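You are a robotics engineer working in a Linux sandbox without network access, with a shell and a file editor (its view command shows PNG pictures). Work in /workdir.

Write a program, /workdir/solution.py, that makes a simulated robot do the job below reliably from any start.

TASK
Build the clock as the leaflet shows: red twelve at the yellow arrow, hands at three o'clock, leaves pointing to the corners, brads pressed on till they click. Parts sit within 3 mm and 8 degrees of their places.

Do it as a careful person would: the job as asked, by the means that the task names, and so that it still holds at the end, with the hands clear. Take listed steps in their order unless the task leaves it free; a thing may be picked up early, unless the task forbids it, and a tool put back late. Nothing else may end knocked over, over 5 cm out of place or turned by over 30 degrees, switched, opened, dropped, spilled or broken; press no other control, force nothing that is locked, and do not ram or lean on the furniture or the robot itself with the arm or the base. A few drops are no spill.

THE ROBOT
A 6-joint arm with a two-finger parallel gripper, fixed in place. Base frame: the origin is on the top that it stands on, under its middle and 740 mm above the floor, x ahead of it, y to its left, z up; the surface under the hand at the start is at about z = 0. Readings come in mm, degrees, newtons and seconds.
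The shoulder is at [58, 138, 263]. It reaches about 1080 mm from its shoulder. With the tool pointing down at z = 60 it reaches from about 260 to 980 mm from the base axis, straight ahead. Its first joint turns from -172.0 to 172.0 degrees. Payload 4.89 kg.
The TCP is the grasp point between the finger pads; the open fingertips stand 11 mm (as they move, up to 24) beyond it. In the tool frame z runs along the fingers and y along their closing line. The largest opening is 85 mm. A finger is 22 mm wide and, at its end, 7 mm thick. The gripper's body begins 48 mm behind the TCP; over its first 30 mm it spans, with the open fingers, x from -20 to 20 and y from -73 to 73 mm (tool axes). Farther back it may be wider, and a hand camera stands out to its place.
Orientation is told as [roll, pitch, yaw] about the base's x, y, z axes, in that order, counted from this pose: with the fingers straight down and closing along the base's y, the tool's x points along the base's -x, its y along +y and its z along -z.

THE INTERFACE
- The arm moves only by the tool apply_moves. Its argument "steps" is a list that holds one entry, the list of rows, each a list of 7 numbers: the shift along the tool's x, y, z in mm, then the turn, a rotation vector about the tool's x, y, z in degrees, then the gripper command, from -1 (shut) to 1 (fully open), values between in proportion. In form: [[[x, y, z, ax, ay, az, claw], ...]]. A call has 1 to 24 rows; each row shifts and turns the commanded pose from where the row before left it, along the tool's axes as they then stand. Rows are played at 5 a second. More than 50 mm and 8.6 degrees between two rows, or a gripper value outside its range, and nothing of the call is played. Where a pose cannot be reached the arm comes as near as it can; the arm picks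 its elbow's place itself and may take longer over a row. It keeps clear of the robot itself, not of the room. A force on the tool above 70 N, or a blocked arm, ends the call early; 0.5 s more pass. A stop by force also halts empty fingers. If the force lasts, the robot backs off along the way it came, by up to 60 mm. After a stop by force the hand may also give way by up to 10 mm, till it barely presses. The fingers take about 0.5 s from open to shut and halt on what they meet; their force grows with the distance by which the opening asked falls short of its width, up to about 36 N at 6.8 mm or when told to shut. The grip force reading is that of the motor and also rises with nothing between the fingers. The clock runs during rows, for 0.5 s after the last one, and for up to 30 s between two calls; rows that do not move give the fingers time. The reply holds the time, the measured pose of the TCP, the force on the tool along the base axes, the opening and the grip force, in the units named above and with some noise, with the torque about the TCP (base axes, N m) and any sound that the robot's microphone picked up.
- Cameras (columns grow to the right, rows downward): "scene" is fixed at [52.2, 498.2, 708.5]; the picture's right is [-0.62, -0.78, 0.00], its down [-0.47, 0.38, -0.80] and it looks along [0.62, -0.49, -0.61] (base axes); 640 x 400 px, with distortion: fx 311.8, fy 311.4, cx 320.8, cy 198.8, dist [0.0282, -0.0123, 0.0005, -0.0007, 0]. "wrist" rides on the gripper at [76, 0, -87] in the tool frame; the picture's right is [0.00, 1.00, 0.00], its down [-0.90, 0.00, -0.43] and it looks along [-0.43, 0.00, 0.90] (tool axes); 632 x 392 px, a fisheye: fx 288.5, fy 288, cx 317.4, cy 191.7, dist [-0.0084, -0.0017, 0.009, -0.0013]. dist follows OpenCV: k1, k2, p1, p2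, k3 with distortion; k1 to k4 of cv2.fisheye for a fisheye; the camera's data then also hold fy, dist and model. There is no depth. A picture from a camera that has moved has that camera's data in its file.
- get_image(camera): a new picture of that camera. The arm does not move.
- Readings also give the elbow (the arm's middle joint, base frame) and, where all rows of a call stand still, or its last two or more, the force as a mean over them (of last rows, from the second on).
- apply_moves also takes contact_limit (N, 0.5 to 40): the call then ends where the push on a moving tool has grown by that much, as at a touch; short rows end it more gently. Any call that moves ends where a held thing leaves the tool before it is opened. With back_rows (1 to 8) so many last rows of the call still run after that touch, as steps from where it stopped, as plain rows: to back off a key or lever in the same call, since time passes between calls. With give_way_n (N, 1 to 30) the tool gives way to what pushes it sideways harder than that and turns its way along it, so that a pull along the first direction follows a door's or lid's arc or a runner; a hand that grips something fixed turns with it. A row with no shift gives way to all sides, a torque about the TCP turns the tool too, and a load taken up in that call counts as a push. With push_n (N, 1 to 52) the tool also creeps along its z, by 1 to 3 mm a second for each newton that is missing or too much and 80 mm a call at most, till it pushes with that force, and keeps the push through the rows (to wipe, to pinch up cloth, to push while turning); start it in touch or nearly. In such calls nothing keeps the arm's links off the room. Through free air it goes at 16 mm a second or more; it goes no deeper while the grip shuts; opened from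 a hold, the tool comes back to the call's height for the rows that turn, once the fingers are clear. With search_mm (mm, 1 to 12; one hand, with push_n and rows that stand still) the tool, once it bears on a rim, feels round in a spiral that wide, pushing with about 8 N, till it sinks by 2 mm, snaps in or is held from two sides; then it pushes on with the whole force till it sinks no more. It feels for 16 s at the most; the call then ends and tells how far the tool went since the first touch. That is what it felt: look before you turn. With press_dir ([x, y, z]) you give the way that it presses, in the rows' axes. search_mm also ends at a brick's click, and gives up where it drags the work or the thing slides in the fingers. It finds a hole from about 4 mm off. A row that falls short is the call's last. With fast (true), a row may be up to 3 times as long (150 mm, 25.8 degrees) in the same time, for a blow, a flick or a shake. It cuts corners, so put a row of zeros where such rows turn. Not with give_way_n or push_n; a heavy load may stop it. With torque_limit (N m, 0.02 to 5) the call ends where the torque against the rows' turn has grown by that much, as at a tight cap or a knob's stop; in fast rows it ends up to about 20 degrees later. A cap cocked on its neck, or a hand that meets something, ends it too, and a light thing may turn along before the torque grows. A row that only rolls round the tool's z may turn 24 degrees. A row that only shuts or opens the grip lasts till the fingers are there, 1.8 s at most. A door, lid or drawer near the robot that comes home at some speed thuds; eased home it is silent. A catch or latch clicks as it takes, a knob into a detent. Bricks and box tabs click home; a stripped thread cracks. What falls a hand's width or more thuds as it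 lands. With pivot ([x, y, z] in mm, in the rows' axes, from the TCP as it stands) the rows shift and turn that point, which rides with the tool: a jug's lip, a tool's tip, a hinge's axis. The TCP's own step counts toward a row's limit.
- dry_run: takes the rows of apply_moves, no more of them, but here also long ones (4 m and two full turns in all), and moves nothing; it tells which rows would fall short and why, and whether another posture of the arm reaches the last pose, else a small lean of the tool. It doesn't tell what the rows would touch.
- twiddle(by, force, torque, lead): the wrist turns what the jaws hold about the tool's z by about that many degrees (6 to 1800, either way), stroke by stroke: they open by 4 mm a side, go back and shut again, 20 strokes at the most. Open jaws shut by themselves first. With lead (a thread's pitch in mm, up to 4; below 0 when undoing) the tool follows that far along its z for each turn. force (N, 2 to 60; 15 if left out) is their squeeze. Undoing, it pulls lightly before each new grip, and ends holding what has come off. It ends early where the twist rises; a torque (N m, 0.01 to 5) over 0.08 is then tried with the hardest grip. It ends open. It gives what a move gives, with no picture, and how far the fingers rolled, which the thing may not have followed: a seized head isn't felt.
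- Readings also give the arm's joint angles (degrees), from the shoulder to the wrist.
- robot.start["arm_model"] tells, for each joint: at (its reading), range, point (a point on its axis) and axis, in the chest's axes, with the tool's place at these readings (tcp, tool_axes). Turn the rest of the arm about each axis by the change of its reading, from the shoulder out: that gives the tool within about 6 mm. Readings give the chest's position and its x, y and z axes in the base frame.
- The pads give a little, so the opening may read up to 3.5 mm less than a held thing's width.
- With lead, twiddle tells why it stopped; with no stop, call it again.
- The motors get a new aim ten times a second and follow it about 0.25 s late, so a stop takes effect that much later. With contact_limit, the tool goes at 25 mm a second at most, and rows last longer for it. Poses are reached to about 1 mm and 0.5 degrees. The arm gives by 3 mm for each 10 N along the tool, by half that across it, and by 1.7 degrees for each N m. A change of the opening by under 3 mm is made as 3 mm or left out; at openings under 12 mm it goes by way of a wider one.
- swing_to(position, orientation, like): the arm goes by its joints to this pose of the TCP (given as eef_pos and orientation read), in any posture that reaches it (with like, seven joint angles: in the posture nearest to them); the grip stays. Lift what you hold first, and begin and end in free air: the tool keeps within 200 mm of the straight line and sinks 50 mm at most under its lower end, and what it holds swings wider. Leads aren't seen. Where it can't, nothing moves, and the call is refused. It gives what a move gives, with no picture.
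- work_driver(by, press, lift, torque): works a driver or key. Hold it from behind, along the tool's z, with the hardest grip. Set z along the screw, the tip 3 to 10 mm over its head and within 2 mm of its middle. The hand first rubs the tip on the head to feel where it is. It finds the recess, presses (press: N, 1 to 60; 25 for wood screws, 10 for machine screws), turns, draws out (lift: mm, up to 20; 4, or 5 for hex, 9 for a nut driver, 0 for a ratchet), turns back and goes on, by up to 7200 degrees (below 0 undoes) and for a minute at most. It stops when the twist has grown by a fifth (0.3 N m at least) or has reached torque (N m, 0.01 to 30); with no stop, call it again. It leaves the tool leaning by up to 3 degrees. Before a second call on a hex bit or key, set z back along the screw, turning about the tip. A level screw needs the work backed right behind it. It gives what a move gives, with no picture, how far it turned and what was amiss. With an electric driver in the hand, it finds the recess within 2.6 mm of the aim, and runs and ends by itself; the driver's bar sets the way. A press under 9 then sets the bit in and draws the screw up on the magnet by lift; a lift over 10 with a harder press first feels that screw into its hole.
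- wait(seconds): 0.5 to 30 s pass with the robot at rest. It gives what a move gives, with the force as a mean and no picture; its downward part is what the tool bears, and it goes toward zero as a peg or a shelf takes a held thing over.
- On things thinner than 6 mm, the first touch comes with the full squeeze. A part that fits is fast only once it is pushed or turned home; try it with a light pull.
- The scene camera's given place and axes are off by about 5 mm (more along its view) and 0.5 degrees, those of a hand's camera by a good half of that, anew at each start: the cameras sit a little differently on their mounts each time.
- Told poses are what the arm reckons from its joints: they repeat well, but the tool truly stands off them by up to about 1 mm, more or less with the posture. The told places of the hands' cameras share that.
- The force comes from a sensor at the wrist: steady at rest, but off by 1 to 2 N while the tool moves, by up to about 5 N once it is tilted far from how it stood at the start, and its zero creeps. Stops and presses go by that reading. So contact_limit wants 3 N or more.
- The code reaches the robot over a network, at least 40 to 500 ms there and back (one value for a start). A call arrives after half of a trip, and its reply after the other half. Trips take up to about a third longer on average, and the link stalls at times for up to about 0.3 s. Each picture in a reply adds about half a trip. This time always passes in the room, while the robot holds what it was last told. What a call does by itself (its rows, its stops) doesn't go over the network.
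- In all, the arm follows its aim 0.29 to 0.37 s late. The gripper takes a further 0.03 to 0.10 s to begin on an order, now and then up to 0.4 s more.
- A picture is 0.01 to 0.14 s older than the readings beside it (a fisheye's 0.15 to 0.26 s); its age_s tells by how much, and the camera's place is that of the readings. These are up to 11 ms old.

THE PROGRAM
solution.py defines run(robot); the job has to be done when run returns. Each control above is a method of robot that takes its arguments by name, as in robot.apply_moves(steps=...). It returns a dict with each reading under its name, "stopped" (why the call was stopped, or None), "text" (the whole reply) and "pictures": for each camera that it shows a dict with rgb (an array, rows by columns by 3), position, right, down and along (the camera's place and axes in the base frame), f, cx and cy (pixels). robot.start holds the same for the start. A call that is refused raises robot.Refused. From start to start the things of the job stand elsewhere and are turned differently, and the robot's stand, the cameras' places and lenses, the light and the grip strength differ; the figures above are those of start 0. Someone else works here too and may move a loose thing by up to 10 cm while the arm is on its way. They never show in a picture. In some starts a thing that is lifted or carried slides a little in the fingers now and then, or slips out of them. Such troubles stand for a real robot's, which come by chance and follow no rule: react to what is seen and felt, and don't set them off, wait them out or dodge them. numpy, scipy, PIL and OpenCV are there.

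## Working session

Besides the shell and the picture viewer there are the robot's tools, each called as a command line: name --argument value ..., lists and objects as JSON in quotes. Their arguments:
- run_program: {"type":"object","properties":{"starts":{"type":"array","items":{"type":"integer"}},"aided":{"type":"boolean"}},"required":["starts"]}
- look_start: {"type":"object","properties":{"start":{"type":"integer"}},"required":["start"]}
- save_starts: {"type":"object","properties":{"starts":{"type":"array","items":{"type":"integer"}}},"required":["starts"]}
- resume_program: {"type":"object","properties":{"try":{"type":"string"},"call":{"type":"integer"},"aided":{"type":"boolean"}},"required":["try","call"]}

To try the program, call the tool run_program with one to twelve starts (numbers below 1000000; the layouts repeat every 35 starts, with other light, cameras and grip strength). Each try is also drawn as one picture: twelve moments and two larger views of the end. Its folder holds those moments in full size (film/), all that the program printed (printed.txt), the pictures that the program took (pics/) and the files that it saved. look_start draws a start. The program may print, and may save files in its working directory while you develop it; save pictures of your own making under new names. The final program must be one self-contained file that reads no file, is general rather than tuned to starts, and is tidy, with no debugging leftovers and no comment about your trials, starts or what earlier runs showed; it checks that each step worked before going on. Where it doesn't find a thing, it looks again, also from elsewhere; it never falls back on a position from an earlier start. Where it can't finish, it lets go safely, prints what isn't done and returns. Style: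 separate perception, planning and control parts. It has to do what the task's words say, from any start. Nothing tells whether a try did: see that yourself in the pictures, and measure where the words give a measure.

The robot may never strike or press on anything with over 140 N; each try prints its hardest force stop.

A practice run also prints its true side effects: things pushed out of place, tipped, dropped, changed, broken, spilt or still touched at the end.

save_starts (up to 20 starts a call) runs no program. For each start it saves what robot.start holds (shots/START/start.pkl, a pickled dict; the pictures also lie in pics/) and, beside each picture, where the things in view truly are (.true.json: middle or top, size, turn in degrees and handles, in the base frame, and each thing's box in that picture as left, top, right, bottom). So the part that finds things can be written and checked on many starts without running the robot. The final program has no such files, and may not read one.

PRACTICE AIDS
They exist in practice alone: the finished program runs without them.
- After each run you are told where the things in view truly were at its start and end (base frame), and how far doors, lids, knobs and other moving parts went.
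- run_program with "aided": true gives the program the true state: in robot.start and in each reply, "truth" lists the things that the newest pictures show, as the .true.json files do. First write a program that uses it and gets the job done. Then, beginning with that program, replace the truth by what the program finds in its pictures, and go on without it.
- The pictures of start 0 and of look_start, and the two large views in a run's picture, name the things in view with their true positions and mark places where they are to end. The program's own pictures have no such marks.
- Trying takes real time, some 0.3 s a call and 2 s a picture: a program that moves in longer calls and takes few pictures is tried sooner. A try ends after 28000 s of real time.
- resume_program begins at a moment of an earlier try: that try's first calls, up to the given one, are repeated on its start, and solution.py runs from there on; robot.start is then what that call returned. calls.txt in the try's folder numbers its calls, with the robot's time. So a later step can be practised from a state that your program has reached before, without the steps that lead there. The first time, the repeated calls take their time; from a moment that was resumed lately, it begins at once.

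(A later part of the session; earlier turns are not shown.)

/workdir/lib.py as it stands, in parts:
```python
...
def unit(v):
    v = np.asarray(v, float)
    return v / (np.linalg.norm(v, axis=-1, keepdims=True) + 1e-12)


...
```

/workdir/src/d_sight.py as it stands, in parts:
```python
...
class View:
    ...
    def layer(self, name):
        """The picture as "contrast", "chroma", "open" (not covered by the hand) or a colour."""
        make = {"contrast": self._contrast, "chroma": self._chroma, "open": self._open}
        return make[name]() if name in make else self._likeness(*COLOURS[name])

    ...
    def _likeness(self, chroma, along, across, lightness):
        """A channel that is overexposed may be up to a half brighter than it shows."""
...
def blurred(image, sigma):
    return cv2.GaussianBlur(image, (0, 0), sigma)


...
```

View /workdir/runs/055_start116/film.png

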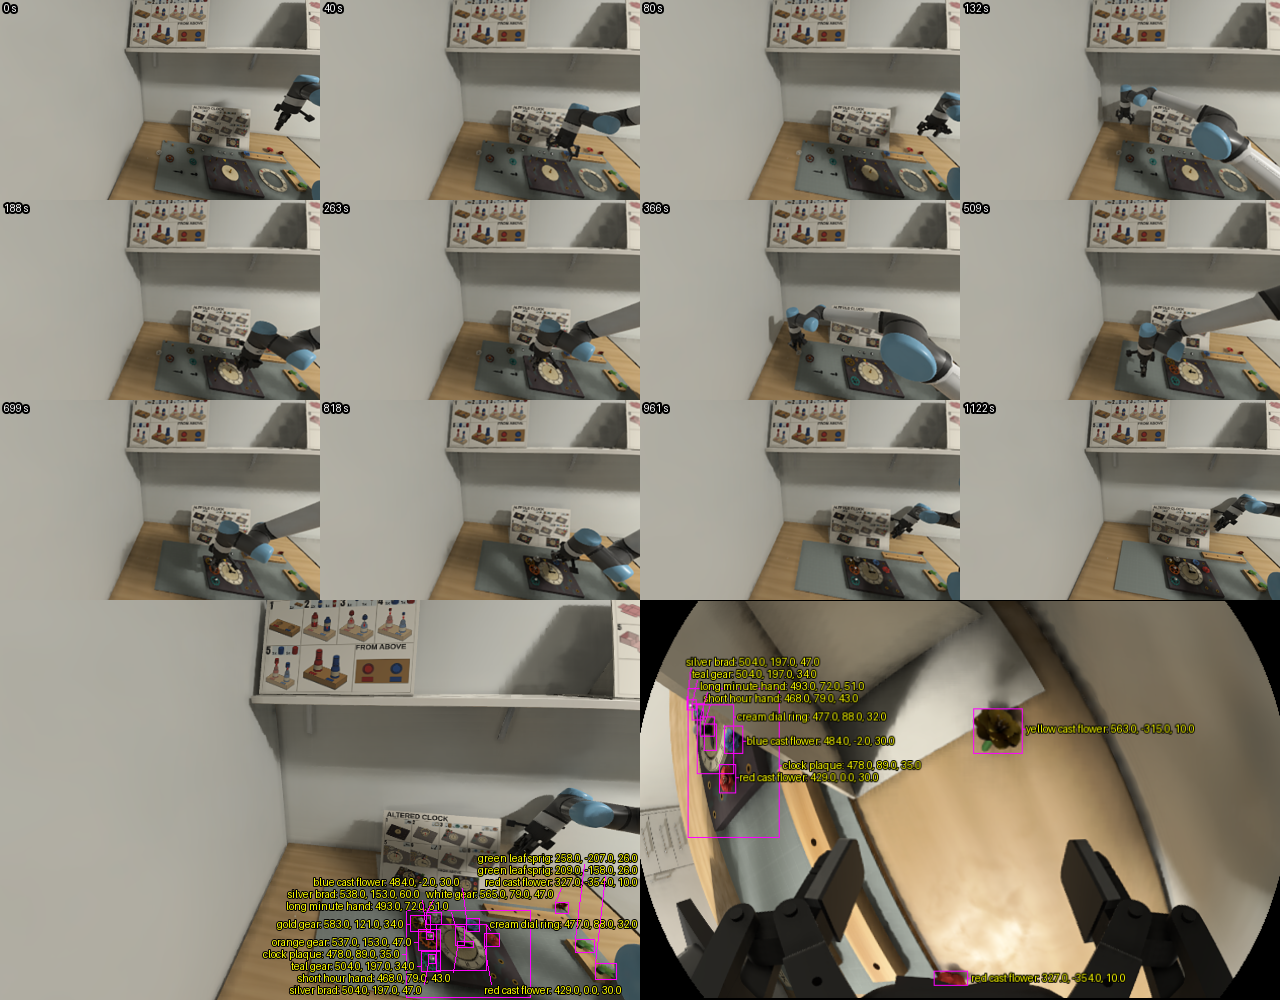

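```bash
cd /workdir && ls && cat src/d_sight.py
```

```text
build.sh
cal1.py
crop.py
data.py
dev_collect.py
dev_drop.py
dev_drop2.py
dev_fan.py
dev_head.py
dev_hooks.py
dev_orbit.py
dev_run.py
dev_state.py
dev_state_io.py
dev_x.py
dev_y.py
e1.py
e2.py
e3.py
e4.py
e5.py
ed.py
eng.py
final.py
geo.py
lg.py
lib.py
lib_old.py
mini.py
miss.py
mk.py
nc.sh
pics
runs
shots
sl.py
solution.py
src
src_v24
src_v26
src_v27
src_v28
src_v29
src_v30
src_v31
src_v32
src_v33
src_v34
start0
synth.py
t.py
t1.py
t2.py
t3.py
t4.py
t5.py
t6.py
t_a.py
t_b.py
t_c.py
t_drop.py
t_fl.py
t_fl2.py
t_fl3.py
t_g.py
t_h.py
t_ly.py
t_ly2.py
t_ly3.py
t_ly4.py
t_ly5.py
t_mc.py
t_o.py
t_pl.py
t_pl2.py
t_plan.py
t_r.py
t_ring.py
t_s.py
t_survey.py
tl.py
v
# ======================================================================================
# Perception: pictures of the hand camera, and fitting shapes to them.
# ======================================================================================

class Camera:
    """What has been learnt about the hand camera: its true seat and how it renders the mat."""

    def __init__(self):
        self.seat = np.eye(4)
        self.mat_chroma = np.zeros(2, np.float32)


class View:
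    """One picture, with the tool's pose and opening when it was taken."""

    def __init__(self, camera, picture, tool, opening):
        axes = np.array([picture["right"], picture["down"], picture["along"]], float).T
        self.told = pose(picture["position"], Rotation.from_matrix(axes).as_matrix())
        self.camera, self.tool, self.opening, self.rgb = camera, tool, opening, picture["rgb"]
        self.focal = np.array([picture["f"], picture["fy"]])
        self.centre = np.array([picture["cx"], picture["cy"]])
        self.distortion = np.array(picture["dist"])
        self.fingers = apply(tool, hand_triangles(opening))

    @property
    def pose(self):
        return self.told @ self.camera.seat

    @property
    def eye(self):
        return self.pose[:3, 3]

    def lens(self, points):
        """The pixels of points that are given in the camera's axes."""
        radius = np.hypot(points[..., 0], points[..., 1]) + 1e-9
        off_axis = np.arctan2(radius, points[..., 2])
        bent = off_axis * np.polyval([*self.distortion[::-1], 1], off_axis ** 2)
        return points[..., :2] * (bent / radius)[..., None] * self.focal + self.centre

    def project(self, points):
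        return self.lens(apply(invert(self.pose), points))

    def in_frame(self, pixels):
        size = np.array(self.rgb.shape[1::-1])
        return (((pixels > 3) & (pixels < size - 4)).all(axis=-1)
                & (np.linalg.norm(pixels - self.centre, axis=-1) < 0.485 * size[0]))

    def shows(self, points):
        points = np.atleast_2d(points)
        return self.in_frame(self.project(points)) & ~hidden_behind(self.fingers, self.eye, points)

    @functools.lru_cache(30)
    def layer(self, name):
        """The picture as "contrast", "chroma", "open" (not covered by the hand) or a colour."""
        make = {"contrast": self._contrast, "chroma": self._chroma, "open": self._open}
        return make[name]() if name in make else self._likeness(*COLOURS[name])

    def _contrast(self):
        red, green, blue = np.moveaxis(self.rgb.astype(np.float32), 2, 0)
        return np.dstack([blurred((red + green + blue) / 3, 0.5), blurred(red - green, 0.8),
                          blurred((red + green) / 2 - blue, 0.8)])

    def _chroma(self):
        red, green, blue = np.moveaxis(np.log(blurred(self.rgb.astype(np.float32), 0.8) + 6), 2, 0)
        lightness = (red + green + blue) / 3
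        usual = np.percentile(lightness[:len(lightness) * 2 // 3:4, ::4], 60)
        return np.dstack([red - green, green - blue, lightness - usual])

    def _open(self):
        rows, columns = np.indices(self.rgb.shape[:2])
        mask = self.in_frame(np.dstack([columns, rows])).astype(np.float32)
        for part in hand_boxes(self.opening):
            outline = self.project(apply(self.tool, box_points(*part, 8)))
            cv2.fillConvexPoly(mask, cv2.convexHull(outline.round().astype(np.int32)), 0)
        return mask

    def _likeness(self, chroma, along, across, lightness):
        """A channel that is overexposed may be up to a half brighter than it shows."""
        layer, hue = self.layer("chroma"), unit(chroma).astype(np.float32)
        off = layer[..., :2] - self.camera.mat_chroma - np.float32(chroma)
        excess = np.dstack([off[..., 0], 0 * off[..., 0], -off[..., 1]])
        clipped = np.clip((blurred(self.rgb.astype(np.float32), 0.8) - 238) / 10, 0, 1)
        off -= np.diff(clipped * np.minimum(excess.max(axis=2, keepdims=True) - excess, 0.4))
        spread = (off @ hue / along) ** 2 + (off @ (hue[::-1] * np.float32((1, -1))) / across) ** 2
        inside = np.minimum(layer[..., 2] - lightness[0], lightness[1] - layer[..., 2])
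        return np.clip(0.5 + inside / 0.4, 0, 1) / (1 + spread ** 3)


def blurred(image, sigma):
    return cv2.GaussianBlur(image, (0, 0), sigma)


def sampled(image, pixels, smooth=cv2.INTER_LINEAR):
    """The image at a 2-d array of pixels."""
    return cv2.remap(image, pixels.astype(np.float32), None, smooth,
                     borderMode=cv2.BORDER_REPLICATE)


def edge_profiles(shape, colours, view, placed, screens, reach):
    """Looks across each visible edge of a shape, placed in the camera's axes, for a contrast.

    Gives the edge points, their pixels, normals and weights, and for each of them the offsets
    and strengths of the contrasts found, or None if nothing of the shape shows."""
    index, contour = shape.visible_edges(np.linalg.inv(placed)[:3, 3])
    pixels = view.lens(apply(placed, shape.points[index]))
    seen = view.in_frame(pixels) & ~hidden_behind(
        np.concatenate([view.fingers, *screens]), view.eye,
        apply(view.pose @ placed, shape.points[index]))
    if not seen.any():
        return None
    index, contour, pixels = index[seen], contour[seen], pixels[seen]
    points = shape.points[index]
    along, inward = (10 * (view.lens(apply(placed, points + 0.1 * direction[index])) - pixels)
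                     for direction in (shape.tangents, shape.inward))
    weights = np.minimum(np.linalg.norm(along, axis=1) * shape.lengths[index] / 3, 1)
    along = unit(along)
    normals = along[:, ::-1] * (1, -1)
    normals *= np.where(np.sum(normals * inward, axis=1) > 0, -1, 1)[:, None]
    offsets = np.arange(-np.ceil(reach) - 2, np.ceil(reach) + 2.1, 0.5)
    lines = pixels[:, None] + offsets[:, None] * normals[:, None]
    profile = sum(sampled(view.layer("contrast"), lines + k * along[:, None], cv2.INTER_CUBIC)
                  for k in (-1, 0, 1)) / 3
    slope = np.linalg.norm(profile[:, 4:-2] - profile[:, 2:-4], axis=2)
    before, here, after = slope[:, :-2], slope[:, 1:-1], slope[:, 2:]
    peak = (here > before) & (here >= after)
    exact = offsets[4:-4] + 0.25 * peak * (before - after) / np.minimum(before - 2 * here + after, -1e-6)
    faint = 1.6 if "wood" in colours else 3.0    # wood may lie on the wooden table
    strength = peak * (here ** 2 / (here ** 2 + faint ** 2)) ** 2
    for colour in set(colours):
        own = (np.array(colours) == colour)[shape.piece[index]]
        if own.any():
            likeness = sampled(view.layer(colour), lines[own])
            inside, outside = likeness[:, :-8], likeness[:, 8:] * (colour != "wood")
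            strength[own] *= np.where(contour[own, None], (0.15 + 0.85 * inside) * (1 - 0.6 * outside),
                                      0.1 + 0.6 * np.maximum(inside, outside))
    return points, pixels, normals, weights, exact, strength


def align(shape, views, place, freedom, widths, colours=(), screens=()):
    """Fits a shape's edges to the pictures; gives the best parameters and a score up to 1.

    place(parameters, view) is the shape's pose in the camera's axes, freedom tells how far
    each parameter may be from zero, and widths (mm) how far from each edge to look, by rounds."""
    freedom = np.asarray(freedom, float)
    free, values, score = np.flatnonzero(freedom), np.zeros(len(freedom)), 0.0
    for width in widths:
        found = []
        for view in views:
            placed = place(values, view)
            spread = np.hypot(0.7, width * view.focal[0] / np.linalg.norm(placed[:3, 3]))
            profiles = edge_profiles(shape, colours, view, placed, screens, 2.5 * spread)
            if profiles is not None:
                points, pixels, normals, weights, offsets, strength = profiles
                moved = [view.lens(apply(place(values + step, view), points)) - pixels
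                         for step in 1e-3 * np.eye(len(values))[free]]
                slopes = 1e3 * np.sum(np.array(moved) * normals, axis=2).T
                found.append((slopes / spread, weights, offsets / spread, strength))
        if not found:
            return values, 0.0
        change = np.zeros(len(free))
        for _ in range(5):
            normal = np.diag(freedom[free] ** -2)
            pull, support = -normal @ values[free], 0.0
            for slopes, weights, offsets, strength in found:
                votes = strength * np.exp(-0.5 * (offsets - (slopes @ change)[:, None]) ** 2)
                total = votes.sum(axis=1)
                trust = weights / (total + 0.2)
                normal = normal + slopes.T @ (slopes * (trust * total)[:, None])
                pull = pull + slopes.T @ (trust * np.sum(votes * offsets, axis=1))
                support += weights @ votes.max(axis=1)
            change = np.linalg.solve(normal, pull)
        values[free] += change
        score = support / (sum(entry[1].sum() for entry in found) + 2)
    return values, score


def refine(kind, views, guess, freedom, reach=2.5, screens=(), frame=None, squash=np.eye(4)):
    """The pose of a part near the guess, and its score.

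    freedom (mm and degrees) is along and about the axes of the frame, or else about the base's
    axes through the part's middle. squash is how the jaws deform the part."""
    frame = pose(apply(guess, kind.middle)) if frame is None else frame
    within = invert(frame) @ guess

    def moved(values):
        return frame @ nudged(np.eye(4), values) @ within

    widths = [w for w in (4, 2.5, 1.6, 1.0, 0.6) if kind.slack < w <= reach] + [kind.slack] * 2
    values, score = align(kind.shape, views,
                          lambda values, view: invert(view.pose) @ squash @ moved(values),
                          freedom, widths, kind.colours, screens)
    placed = moved(values)
    if kind.is_round:
        placed[:3, :3] = turn_onto(guess[:3, 2], placed[:3, 2]) @ guess[:3, :3]
    return placed, score


def stem_end(view, placed):
    """Where the end of a part's stem shows, at the expected distance, and how well it matches."""
    cell, end = 0.2, apply(placed, -STEM * Z)
    sight = unit(end - view.eye)
    right = unit(np.cross(sight, placed[:3, 2]))
    axes, window, anchor = np.array([right, np.cross(sight, right)]), (9, 8), np.array([5, 3.6])
    grid = np.dstack(np.meshgrid(*(np.arange(-half, half + cell / 2, cell) for half in window)))
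    rgb = sampled(view.rgb.astype(np.float32), view.project(end + grid @ axes), cv2.INTER_CUBIC)
    green = np.maximum(rgb @ np.float32((-2, 3, -1)), -45)    # brass and grey look alike in this
    outline = ((apply(placed, stem().reshape(-1, 3)) - end) @ axes.T + anchor) / cell
    template = cv2.fillConvexPoly(np.zeros((37, 51), np.float32),
                                  cv2.convexHull((16 * outline).astype(np.int32)), 1, shift=4)
    _, score, _, at = cv2.minMaxLoc(
        cv2.matchTemplate(green, blurred(template, 2.5), cv2.TM_CCOEFF_NORMED))
    return end + (np.array(at) * cell + anchor - window) @ axes, score


def overlap(kind, views, placed):
    """How well the colours of a part in this pose cover those in the pictures, from 0 to 1."""
    colours = sorted(set(kind.colours) - {"mirror"})
    paint = np.array([1 + (colours + ["mirror"]).index(colour) for colour in kind.colours])[kind.shape.owner]
    triangles = apply(placed, kind.shape.triangles)
    common, either = np.zeros(len(colours)), np.full(len(colours), 30.0)
    for view in views:
        middle = apply(placed, kind.middle)
        half = int(1.35 * kind.radius * view.focal[0] / np.linalg.norm(middle - view.eye))
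        corner = view.project(middle).round() - half
        corners = (16 * (view.project(triangles) - corner)).astype(np.int32)
        canvas = np.zeros((2 * half + 1,) * 2, np.uint8)
        for k in np.argsort(-np.linalg.norm(triangles.mean(axis=1) - view.eye, axis=1)):
            cv2.fillConvexPoly(canvas, corners[k], int(paint[k]), shift=4)
        pixels = corner + np.dstack(np.indices(canvas.shape)[::-1])
        near = ndimage.distance_transform_edt(canvas == 0) < 8 * half / kind.radius
        counted = near * (canvas <= len(colours)) * sampled(view.layer("open"), pixels)
        for k, colour in enumerate(colours):
            drawn, seen = counted * (canvas == k + 1), counted * sampled(view.layer(colour), pixels)
            common[k] += np.minimum(drawn, seen).sum()
            either[k] += np.maximum(drawn, seen).sum()
    weights = np.sqrt(either)
    return weights @ (common / either) / weights.sum()


def edge_field(contrast, sigma):
    """Edge directions as doubled angles, so that the two ways across an edge count alike."""
    dy, dx = np.gradient(contrast, axis=(0, 1))
    xx, yy, xy = (np.sum(a * b, axis=2) for a, b in ((dx, dx), (dy, dy), (dx, dy)))
    field = np.dstack([xx - yy, 2 * xy]) / (xx + yy + 3.0 ** 2)[..., None]
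    return blurred(field, sigma) * sigma * 1.2


def fields_at(view, pixels, colours, sigma):
    """Edge directions and the slopes of the colours, two channels each, on a grid of pixels."""
    fields = [edge_field(sampled(view.layer("contrast"), pixels), sigma)]
    for colour in colours:
        dy, dx = np.gradient(blurred(sampled(view.layer(colour), pixels), 1.3 * sigma))
        fields.append(-3.2 * sigma * np.dstack([dx, dy]))
    return np.dstack(fields) * sampled(view.layer("open"), pixels)[..., None]


def edge_channels(along, inward, contour):
    """What edges that run in these directions give in the channels of fields_at."""
    normals = unit(along[:, 1::-1] * (1, -1))
    normals *= np.where(np.sum(normals * inward[:, :2], axis=1) > 0, -1, 1)[:, None]
    return np.stack([normals[:, 0] ** 2 - normals[:, 1] ** 2, 2 * normals.prod(axis=1),
                     normals[:, 0] * contour, normals[:, 1] * contour])


def outline_templates(kind, rotations, sight, cell, half):
    """For each rotation of the part, a sparse row that weighs the fields round its middle."""
    shape, colours, side = kind.shape, sorted(set(kind.colours)), 2 * half + 1
    outlines = [shape.edges_from(-sight @ rotation) for rotation in rotations]
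    owner = np.concatenate([np.full(len(index), k) for k, (index, _) in enumerate(outlines)])
    index, contour = (np.concatenate(column) for column in zip(*outlines))
    turned = (turn_onto(Z, sight).T @ rotations)[owner]
    points, along, inward = (np.einsum("nij,nj->ni", turned, v[index]) for v in (
        shape.points - kind.middle, shape.tangents, shape.inward))
    depth = np.linalg.norm(sight)
    spots = np.clip((points[:, :2] * depth / (depth + points[:, 2:]) / cell).round() + half,
                    0, side - 1).astype(int)
    weights = np.linalg.norm(along[:, :2], axis=1) * shape.lengths[index] * np.where(contour, 1, 0.5)
    weights /= np.bincount(owner, weights)[owner]
    own = 2 + 2 * np.array([colours.index(c) for c in kind.colours])[shape.piece[index]]
    channels = np.stack([0 * own, 0 * own + 1, own, own + 1])
    values = weights * edge_channels(along, inward, contour)
    columns = (channels * side + spots[:, 1]) * side + spots[:, 0]
    return sparse.csr_matrix((values.ravel(), (np.tile(owner, 4), columns.ravel())),
                             (len(rotations), (2 + 2 * len(colours)) * side ** 2), np.float32)


def match_table(kind, view, centre, rotations, reach):
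    """How well the part, in each rotation, matches a picture when shifted across the sight.

    Gives the table (rotation, row, column) and the matrix that turns a shift into a cell."""
    cell, stride = 0.75 * max(1, kind.radius / 40), 2
    sight = centre - view.eye
    across = turn_onto(Z, sight)[:, :2]
    shifts, half = int(reach / cell / stride) + 1, int(1.15 * kind.radius / cell) + 2
    ticks = np.arange(-half - shifts * stride, half + shifts * stride + 1) * cell
    pixels = view.project(centre + np.dstack(np.meshgrid(ticks, ticks)) @ across.T)
    fields = fields_at(view, pixels, sorted(set(kind.colours)), (1.0 + kind.slack) / 0.75)
    windows = np.lib.stride_tricks.sliding_window_view(fields, (2 * half + 1,) * 2, axis=(0, 1))
    templates = sparse.vstack([outline_templates(kind, batch, sight, cell, half)
                               for batch in batches(rotations, 200)])
    used = np.unique(templates.indices)
    templates, spots = templates[:, used], np.unravel_index(used, windows.shape[2:])
    table = [templates @ np.moveaxis(row, 0, -1)[spots] for row in windows[::stride, ::stride]]
    return np.stack(table, axis=1), across / (cell * stride)


def search(kind, views, centre, reach, rotations, floors, count):
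    """The likeliest poses of a part within reach of the centre, with its foot between the floors."""
    ticks = np.arange(-reach, reach + 0.1, 1.5)
    depths = -np.min((kind.corners - kind.middle) @ rotations[:, 2].T, axis=0)
    heights = np.arange(floors[0] + depths.min() - 1, floors[1] + depths.max() + 1.1, 2.0)
    centre = np.array([*centre[:2], heights.mean()])
    level = np.stack(np.meshgrid(ticks, ticks, [0]), axis=-1).reshape(-1, 3)
    offsets = level + (heights - centre[2])[:, None, None] * Z
    lookups = []
    for view in views:
        sight = centre - view.eye
        flat = offsets / (1 + offsets @ sight / (sight @ sight))[..., None]
        widest = np.abs(flat @ turn_onto(Z, sight)[:, :2]).max()
        table, to_cell = match_table(kind, view, centre, rotations, widest)
        cells = (flat @ to_cell).round().astype(int) + table.shape[1] // 2
        lookups.append((table.reshape(len(table), -1), cells @ (1, table.shape[1])))
    scores, places = np.full(len(rotations), -9.0), np.zeros((len(rotations), 3))
    for k, height in enumerate(heights):
        total = sum(table[:, cells[k]] for table, cells in lookups)
        foot = height - depths
        better = (foot > floors[0] - 2) & (foot < floors[1] + 2) & (total.max(axis=1) > scores)
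        scores[better] = total.max(axis=1)[better]
        places[better] = centre + offsets[k, total.argmax(axis=1)[better]]
    poses = []
    for k in np.argsort(-scores):
        T = pose(places[k], rotations[k]) @ pose(-kind.middle)
        if all(misturn(kind, T, other) > 28 for other in poses):
            poses.append(T)
            if len(poses) == count:
                break
    return poses


def misturn(kind, A, B):
    """The angle between two poses of a part, as far as it shows in the part's outline."""
    if kind.is_round:
        return angle(A[:3, 2], B[:3, 2])
    return np.linalg.norm(turn_between(A, B))


def all_rotations(kind):
    """Rotations that cover every way in which the part can lie, the upright ones first."""
    spins = [np.eye(3)] if kind.is_round else [turn(Z, a) for a in range(0, 360, 18)]
    axes = [Z, -Z, *sphere_directions(220 if kind.is_round else 110)]
    return np.array([turn_onto(Z, axis) @ spin for axis in axes for spin in spins])


class Plan:
    """A level grid on which pictures are laid out as seen from above."""

    def __init__(self, centre, reach, cell, height):
        ticks = np.arange(-reach, reach + cell / 2, cell)
        x, y = np.meshgrid(centre[0] + ticks, centre[1] + ticks)
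        self.cell, self.points = cell, np.dstack([x, y, np.full_like(x, height)])

    def fields(self, view, colours, sigma):
        return fields_at(view, view.project(self.points), colours, sigma)

    def mosaic(self, views, colours, sigma):
        covers = sum(sampled(view.layer("open"), view.project(self.points)) for view in views)
        return sum(self.fields(view, colours, sigma) for view in views) / (covers[..., None] + 0.3)

    def template(self, shape, yaws, middle=(0, 0, 0)):
        """A shape's edges from above, averaged over the yaws, in the channels of fields_at."""
        index, contour = shape.visible_edges(middle + 1e4 * Z)
        half = int(np.linalg.norm((shape.points - middle)[:, :2], axis=1).max() / self.cell) + 1
        template = np.zeros((2 * half + 1, 2 * half + 1, 4), np.float32)
        for yaw in yaws:
            points, along, inward = (v[index] @ turn(Z, yaw).T for v in (
                shape.points - middle, shape.tangents, shape.inward))
            weights = np.linalg.norm(along[:, :2], axis=1) * shape.lengths[index]
            column, row = (points[:, :2] / self.cell).round().astype(int).T + half
            np.add.at(template, (row, column),
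                      (edge_channels(along, inward, contour) * weights / weights.sum()).T)
        return template / len(yaws)

    @staticmethod
    def match(fields, template):
        return sum(cv2.filter2D(fields[..., k], -1, template[..., k], borderType=cv2.BORDER_CONSTANT)
                   for k in range(fields.shape[2]))

    def best_places(self, fields, shape, yaws, count):
        """The level poses in which the shape matches the fields best."""
        places = []
        for yaw in yaws:
            _, score, _, (column, row) = cv2.minMaxLoc(self.match(fields, self.template(shape, [yaw])))
            places.append((score, pose(self.points[row, column], turn(Z, yaw))))
        return [T for _, T in sorted(places, key=lambda place: -place[0])[:count]]

    def peaks(self, scores, spacing, least):
        size = int(spacing / self.cell) * 2 + 1
        top = (scores == cv2.dilate(scores, np.ones((size, size), np.uint8))) & (scores > least)
        return scores[top], self.points[top]


def settle(shape, views, guess, freedom, widths, colours=(), screens=()):
    """The pose of a piece of the workplace near the guess, and its score."""
    values, score = align(shape, views, lambda values, view: invert(view.pose) @ nudged(guess, values),
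                          freedom, widths, colours, screens)
    return nudged(guess, values), score
```

```bash
cd /workdir && cat t_b.py && diff src_v34/d_sight.py src/d_sight.py; cat data.py
```

```text
import lib; lib.note=lambda *a:None
from data import *
S,V=run_data('055_start115',100)
ims=[]
for n in (125,129,132,288,291):
    if n not in V.numbers: continue
    v=V[n]; ims+=[lab(crop(v,S.plaque[:3,3],170,240),str(n)),crop(v,S.plaque[:3,3],170,240,layer=['cream'])]
save('v/a.png',grid(ims,4))
import glob
for r in ["runs/"+x for x in "054_start99 055_start108 055_start115 048_start23 048_start24 048_start26 049_start27 049_start29".split()]:
    r=r[5:]
    C,L=pickle.load(open(f'runs/{r}/ck.pkl','rb')); ks=sorted(C)
    S,V=run_data(r,ks[0])
    if len(ks)<2: continue
    n=max(k for k in V.numbers if k<min(ks[1],ks[0]+35)); v=V[n]
    P=apply(S.plaque,spins(range(0,360,2))[:,:3,0]*53+8*Z); P=P[v.shows(P)]
    ch=sampled(v.layer('chroma'),v.project(P)[None])[0]; good=ch[:,2]>np.percentile(ch[:,2],40)
    print(r,n,S.camera.mat_chroma,np.median(ch[good],0)-(*S.camera.mat_chroma,0),np.median(sampled(v.rgb,v.project(P)[None])[0][good],0),np.median(sampled(v.layer('cream'),v.project(P)[None])[0][good]).round(2))
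56,59c56
<         if name in make:
<             return make[name]()
<         likeness = self._likeness(*COLOURS[name])
<         return np.maximum(likeness, self._glare()) if name in PALE_COLOURS else likeness
---
>         return make[name]() if name in make else self._likeness(*COLOURS[name])
80,84d76
<     def _glare(self):
<         """Where the picture is too bright to tell one pale colour from another."""
<         rgb = blurred(self.rgb.astype(np.float32), 0.8)
<         return np.clip((rgb.max(axis=2) - 238) / 10, 0, 1) * (np.ptp(rgb, axis=2) < 32)
< 
85a78
>         """A channel that is overexposed may be up to a half brighter than it shows."""
87a81,83
>         excess = np.dstack([off[..., 0], 0 * off[..., 0], -off[..., 1]])
>         clipped = np.clip((blurred(self.rgb.astype(np.float32), 0.8) - 238) / 10, 0, 1)
>         off -= np.diff(clipped * np.minimum(excess.max(axis=2, keepdims=True) - excess, 0.4))
from lib import *
from crop import save,bright,grid,lab
import pickle,os,time
np.set_printoptions(suppress=True,linewidth=170,precision=2)
RUNS=['007_start5','007_start10','008_start0','008_start28','009_start56','009_start69','009_start46','009_start41','009_start50','009_start64']
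def load(r):
    o,M,T,st=pickle.load(open(f'runs/{r}/shots.pkl','rb')); cam=Camera()
    V={}
    for x in o: V.setdefault(x[0],[]).append(View(cam,*x[1:]))
    f=f'runs/{r}/cal.pkl'
    if not os.path.exists(f):
        plq=[t for t in T if t['name'].startswith('clock')][0]
        P0=pose([*plq['centre'][:2],28],turn(Z,plq['yaw']))
        def place(x,v): return invert(v.told@nudged(np.eye(4),x[6:12]))@nudged(P0,x[:6])
        x,sc=align(PLAQUE,V['cal'],place,[5,5,5,.2,.2,2,4,4,4,.5,.5,.5],(5,4,2.5,1.5,1,.5,.3,.3))
        print(r,x.round(2),round(sc,2)); cam.seat=nudged(np.eye(4),x[6:12]); P=nudged(P0,x[:6])
        pts=apply(P,np.array([(a,b,-20) for a in np.linspace(-150,150,20) for b in (-115,115)]))
        ch=np.median(np.concatenate([sampled(v.layer('chroma'),v.project(pts[v.shows(pts)])[None])[0] for v in V['cal']]),0)[:2]
        pickle.dump((cam.seat,ch,P),open(f,'wb'))
    cam.seat,cam.mat_chroma,P=pickle.load(open(f,'rb'))
    return V,M,T,P
def crop(v,P,w,n=300,draw=(),layer=None):
    P=np.array(P,float); e=v.eye; d=unit(P-e); ex=np.cross(d,Z); ex=unit(ex if np.linalg.norm(ex)>.05 else -v.pose[:3,0]); ey=np.cross(ex,d)
    a=(np.arange(n)+.5)/n*w-w/2; G=P+a[None,:,None]*ex-a[:,None,None]*ey
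    src=v.rgb if layer is None else np.dstack([(255*v.layer(l)).astype(np.uint8) for l in (layer*3)[:3]])
    im=bright(cv2.remap(src,v.project(G).astype(np.float32),None,cv2.INTER_CUBIC)).copy()
    for sh,T in draw:
        sh=getattr(sh,'shape',sh) if not isinstance(sh,np.ndarray) else sh
        Q=apply(T,sh.points[sh.visible_edges(apply(invert(T),e))[0]]) if hasattr(sh,'points') else apply(T,sh)
        Q=e+(Q-e)*(((P-e)@d)/((Q-e)@d))[:,None]-P
        for q in Q: cv2.circle(im,(int((q@ex/w+.5)*n*8-4),int((-q@ey/w+.5)*n*8-4)),7,(255,0,255),-1,cv2.LINE_AA,3)
    return im
def kind_of(name):
    return {'cream':RING,'short':HOUR_HAND,'long':MINUTE_HAND,'gold':GOLD_GEAR,'teal':TEAL_GEAR,'orange':ORANGE_GEAR,'white':WHITE_GEAR,'wooden':BOBBIN,'red':RED_FLOWER,'yellow':YELLOW_FLOWER,'blue':BLUE_FLOWER,'green':SPRIG}.get(name.split()[0])
def scene(r):
    V,M,T,P=load(r); S=Scene(); S.camera=V['cal'][0].camera
    S.plaque,S.mat,S.leaflet,S.racks,pp=pickle.load(open(f'runs/{r}/scene.pkl','rb'))
    KK={k.name:k for k in globals().values() if isinstance(k,Kind)}
    S.parts=[Part(KK[n],p,q) for n,p,q in pp]; return V,M,T,S
def nearest(vs,h,n=3): return sorted([v for v in vs if v.shows(h)[0]],key=lambda v:np.linalg.norm(v.eye-h))[:n]
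import json,glob
from dev_state_io import load_scene
def run_data(r,ck=None):
    """scene at checkpoint ck (default last) and views by call number"""
    C,L=pickle.load(open(f'runs/{r}/ck.pkl','rb')); S=load_scene(C[ck or max(C)],Scene()); V={}
    files=sorted(f for f in glob.glob(f'runs/{r}/pics/*_wrist.png') if not f.endswith('/000_wrist.png'))
    files.sort(key=lambda f:int(os.path.basename(f).split('_')[0]))
    class Lazy(dict):
        def __missing__(self,n):
            k=[x[0] for x in L].index(n); f=files[k]; p=json.load(open(f[:-3]+'json')); p['rgb']=cv2.imread(f)[...,::-1].copy()
            self[n]=View(S.camera,p,L[k][1],L[k][2]); return self[n]
    V=Lazy(); V.numbers=[x[0] for x in L]; V.C=C; return S,V
def raw_views(r,S,n=None):
    """views of a run without checkpoints (opening taken as 85)"""
    C,L=pickle.load(open('runs/046_start21/ck.pkl','rb'))
    fs=sorted(glob.glob(f'runs/{r}/pics/*_wrist.png'),key=lambda f:int(f.split('/')[-1].split('_')[0]))
    def pic(f):
        p=json.load(open(f[:-3]+'json')); p['rgb']=cv2.imread(f)[...,::-1].copy(); return p
    f0=sorted(glob.glob('runs/046_start21/pics/*_wrist.png'),key=lambda f:int(f.split('/')[-1].split('_')[0]))[1]
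    mount=invert(L[0][1])@View(S.camera,pic(f0),np.eye(4),85).told
    return [View(S.camera,pic(f),View(S.camera,pic(f),np.eye(4),85).told@invert(mount),85) for f in fs[1:n]]
```

```bash
cd /workdir && ./build.sh && OMP_NUM_THREADS=1 python3 t_b.py; grep -n "COLOURS" -A16 src/c_parts.py | head -40; grep -n PALE src/*.py
```

```text
054_start99 104 [-0.02  0.1 ] [0.04 0.01 0.83] [250. 246. 219.] 0.64
055_start108 103 [-0.01  0.14] [0.08 0.08 0.61] [249.5 231.  186. ] 0.89
055_start115 132 [0.31 0.2 ] [-0.17  0.07  0.57] [255.  222.5 169. ] 0.02
048_start23 112 [-0.06  0.04] [0.07 0.06 0.58] [243. 241. 217.] 0.93
048_start24 120 [0.02 0.12] [-0.02  0.03  0.58] [255.  255.  219.5] 1.0
048_start26 113 [-0.06  0.07] [0.08 0.05 0.6 ] [244. 240. 214.] 0.15
049_start27 104 [-0.08  0.06] [0.08 0.06 0.63] [205. 204. 179.] 0.7
049_start29 98 [-0.01  0.16] [0.07 0.06 0.91] [241. 227. 182.] 0.38
7:COLOURS = {
8-    "mat": ((0.0, 0.001), 0.045, 0.04, (-9, 9)),
9-    "white": ((0.07, 0.03), 0.045, 0.04, (-0.8, 9)),
10-    "silver": ((0.06, 0.01), 0.04, 0.05, (-1.0, 9)),
11-    "mirror": ((0.06, 0.01), 2.0, 2.0, (-9, 9)),
12-    "cream": ((0.10, 0.12), 0.09, 0.04, (-0.8, 9)),
13-    "black": ((0.06, 0.06), 0.35, 0.2, (-9, -0.8)),
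14-    "wood": ((0.26, 0.32), 0.16, 0.06, (-9, 9)),
15-    "teal": ((-0.68, 0.0), 0.38, 0.14, (-9, 9)),
16-    "gold": ((0.28, 0.84), 0.36, 0.09, (-9, 9)),
17-    "orange": ((0.64, 0.59), 0.33, 0.1, (-9, 9)),
18-    "red": ((1.05, 0.1), 0.58, 0.2, (-9, 9)),
19-    "yellow": ((0.22, 0.95), 0.45, 0.13, (-9, 9)),
20-    "blue": ((-0.3, -0.37), 0.28, 0.13, (-9, 9)),
21-    "green": ((-0.37, 0.72), 0.48, 0.24, (-9, 9)),
22-}
23-
```

View /workdir/v/a.png

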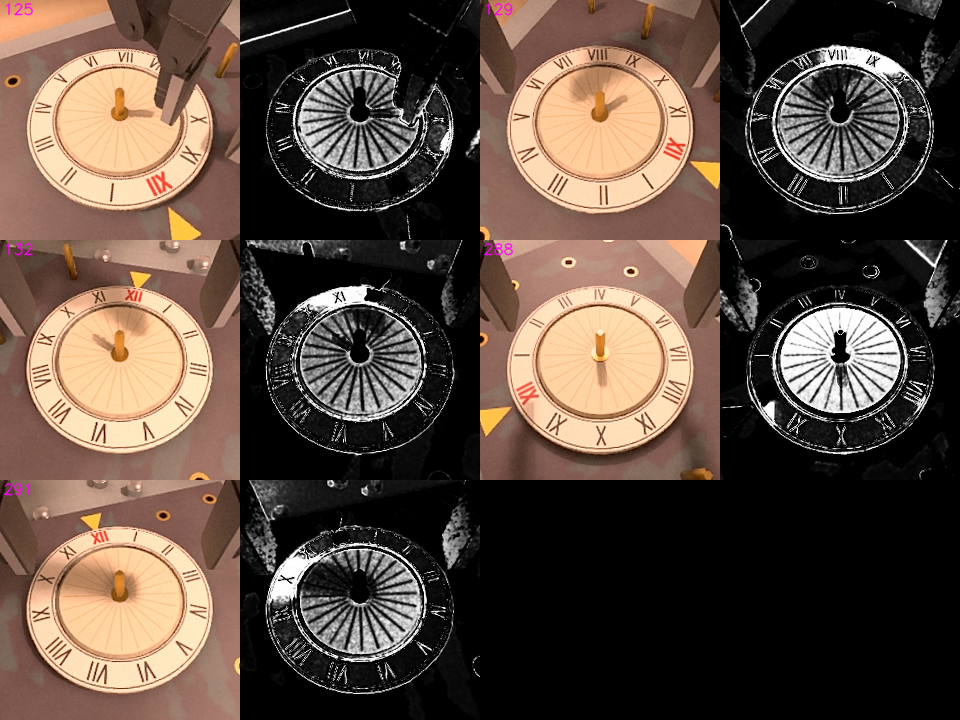

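```bash
cd /workdir && cp src_v34/d_sight.py src/d_sight.py && grep -n PALE src_v34/*.py && cat > e1.py <<'E'
from ed import sub
import re
s=open('src/d_sight.py').read()
a=s.index('    def _likeness('); b=s.index('def blurred')
s=s[:a]+'''    def _likeness(self, chroma, along, across, lightness):
        """An overexposed channel counts as that much brighter as suits the colour."""
        layer, (x, y) = self.layer("chroma"), unit(chroma)
        scale = np.float32([(x / along, y / across), (y / along, -x / across)])
        off = (layer[..., :2] - self.camera.mat_chroma - np.float32(chroma)) @ scale
        slack = 0.35 * np.clip((blurred(self.rgb.astype(np.float32), 0.8) - 238) / 10, 0, 1)
        for channel, way in enumerate(np.float32([(1, 0), (-1, 1), (0, -1)]) @ scale):
            off += np.clip(-off @ way / (way @ way), 0, slack[..., channel])[..., None] * way
        inside = np.minimum(layer[..., 2] - lightness[0], lightness[1] - layer[..., 2])
        return np.clip(0.5 + inside / 0.4, 0, 1) / (1 + np.sum(off ** 2, axis=2) ** 3)


'''+s[b:]
open('src/d_sight.py','w').write(s)
E
PYTHONPATH=. python3 e1.py; diff src_v34/c_parts.py src/c_parts.py; cp src_v34/c_parts.py src/c_parts.py; diff -r src_v34 src | head -50; ./build.sh && OMP_NUM_THREADS=1 python3 t_b.py
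```

```text
src_v34/c_parts.py:23:PALE_COLOURS = ("white", "silver", "cream")
src_v34/d_sight.py:59:        return np.maximum(likeness, self._glare()) if name in PALE_COLOURS else likeness
23d22
< PALE_COLOURS = ("white", "silver", "cream")
diff -r src_v34/d_sight.py src/d_sight.py
86,88c86,92
<         layer, hue = self.layer("chroma"), unit(chroma).astype(np.float32)
<         off = layer[..., :2] - self.camera.mat_chroma - np.float32(chroma)
<         spread = (off @ hue / along) ** 2 + (off @ (hue[::-1] * np.float32((1, -1))) / across) ** 2
---
>         """An overexposed channel counts as that much brighter as suits the colour."""
>         layer, (x, y) = self.layer("chroma"), unit(chroma)
>         scale = np.float32([(x / along, y / across), (y / along, -x / across)])
>         off = (layer[..., :2] - self.camera.mat_chroma - np.float32(chroma)) @ scale
>         slack = 0.35 * np.clip((blurred(self.rgb.astype(np.float32), 0.8) - 238) / 10, 0, 1)
>         for channel, way in enumerate(np.float32([(1, 0), (-1, 1), (0, -1)]) @ scale):
>             off += np.clip(-off @ way / (way @ way), 0, slack[..., channel])[..., None] * way
90c94
<         return np.clip(0.5 + inside / 0.4, 0, 1) / (1 + spread ** 3)
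---
>         return np.clip(0.5 + inside / 0.4, 0, 1) / (1 + np.sum(off ** 2, axis=2) ** 3)
054_start99 104 [-0.02  0.1 ] [0.04 0.01 0.83] [250. 246. 219.] 0.71
055_start108 103 [-0.01  0.14] [0.08 0.08 0.61] [249.5 231.  186. ] 0.95
055_start115 132 [0.31 0.2 ] [-0.17  0.07  0.57] [255.  222.5 169. ] 0.86
048_start23 112 [-0.06  0.04] [0.07 0.06 0.58] [243. 241. 217.] 0.87
048_start24 120 [0.02 0.12] [-0.02  0.03  0.58] [255.  255.  219.5] 0.65
048_start26 113 [-0.06  0.07] [0.08 0.05 0.6 ] [244. 240. 214.] 0.77
049_start27 104 [-0.08  0.06] [0.08 0.06 0.63] [205. 204. 179.] 0.7
049_start29 98 [-0.01  0.16] [0.07 0.06 0.91] [241. 227. 182.] 0.77
```

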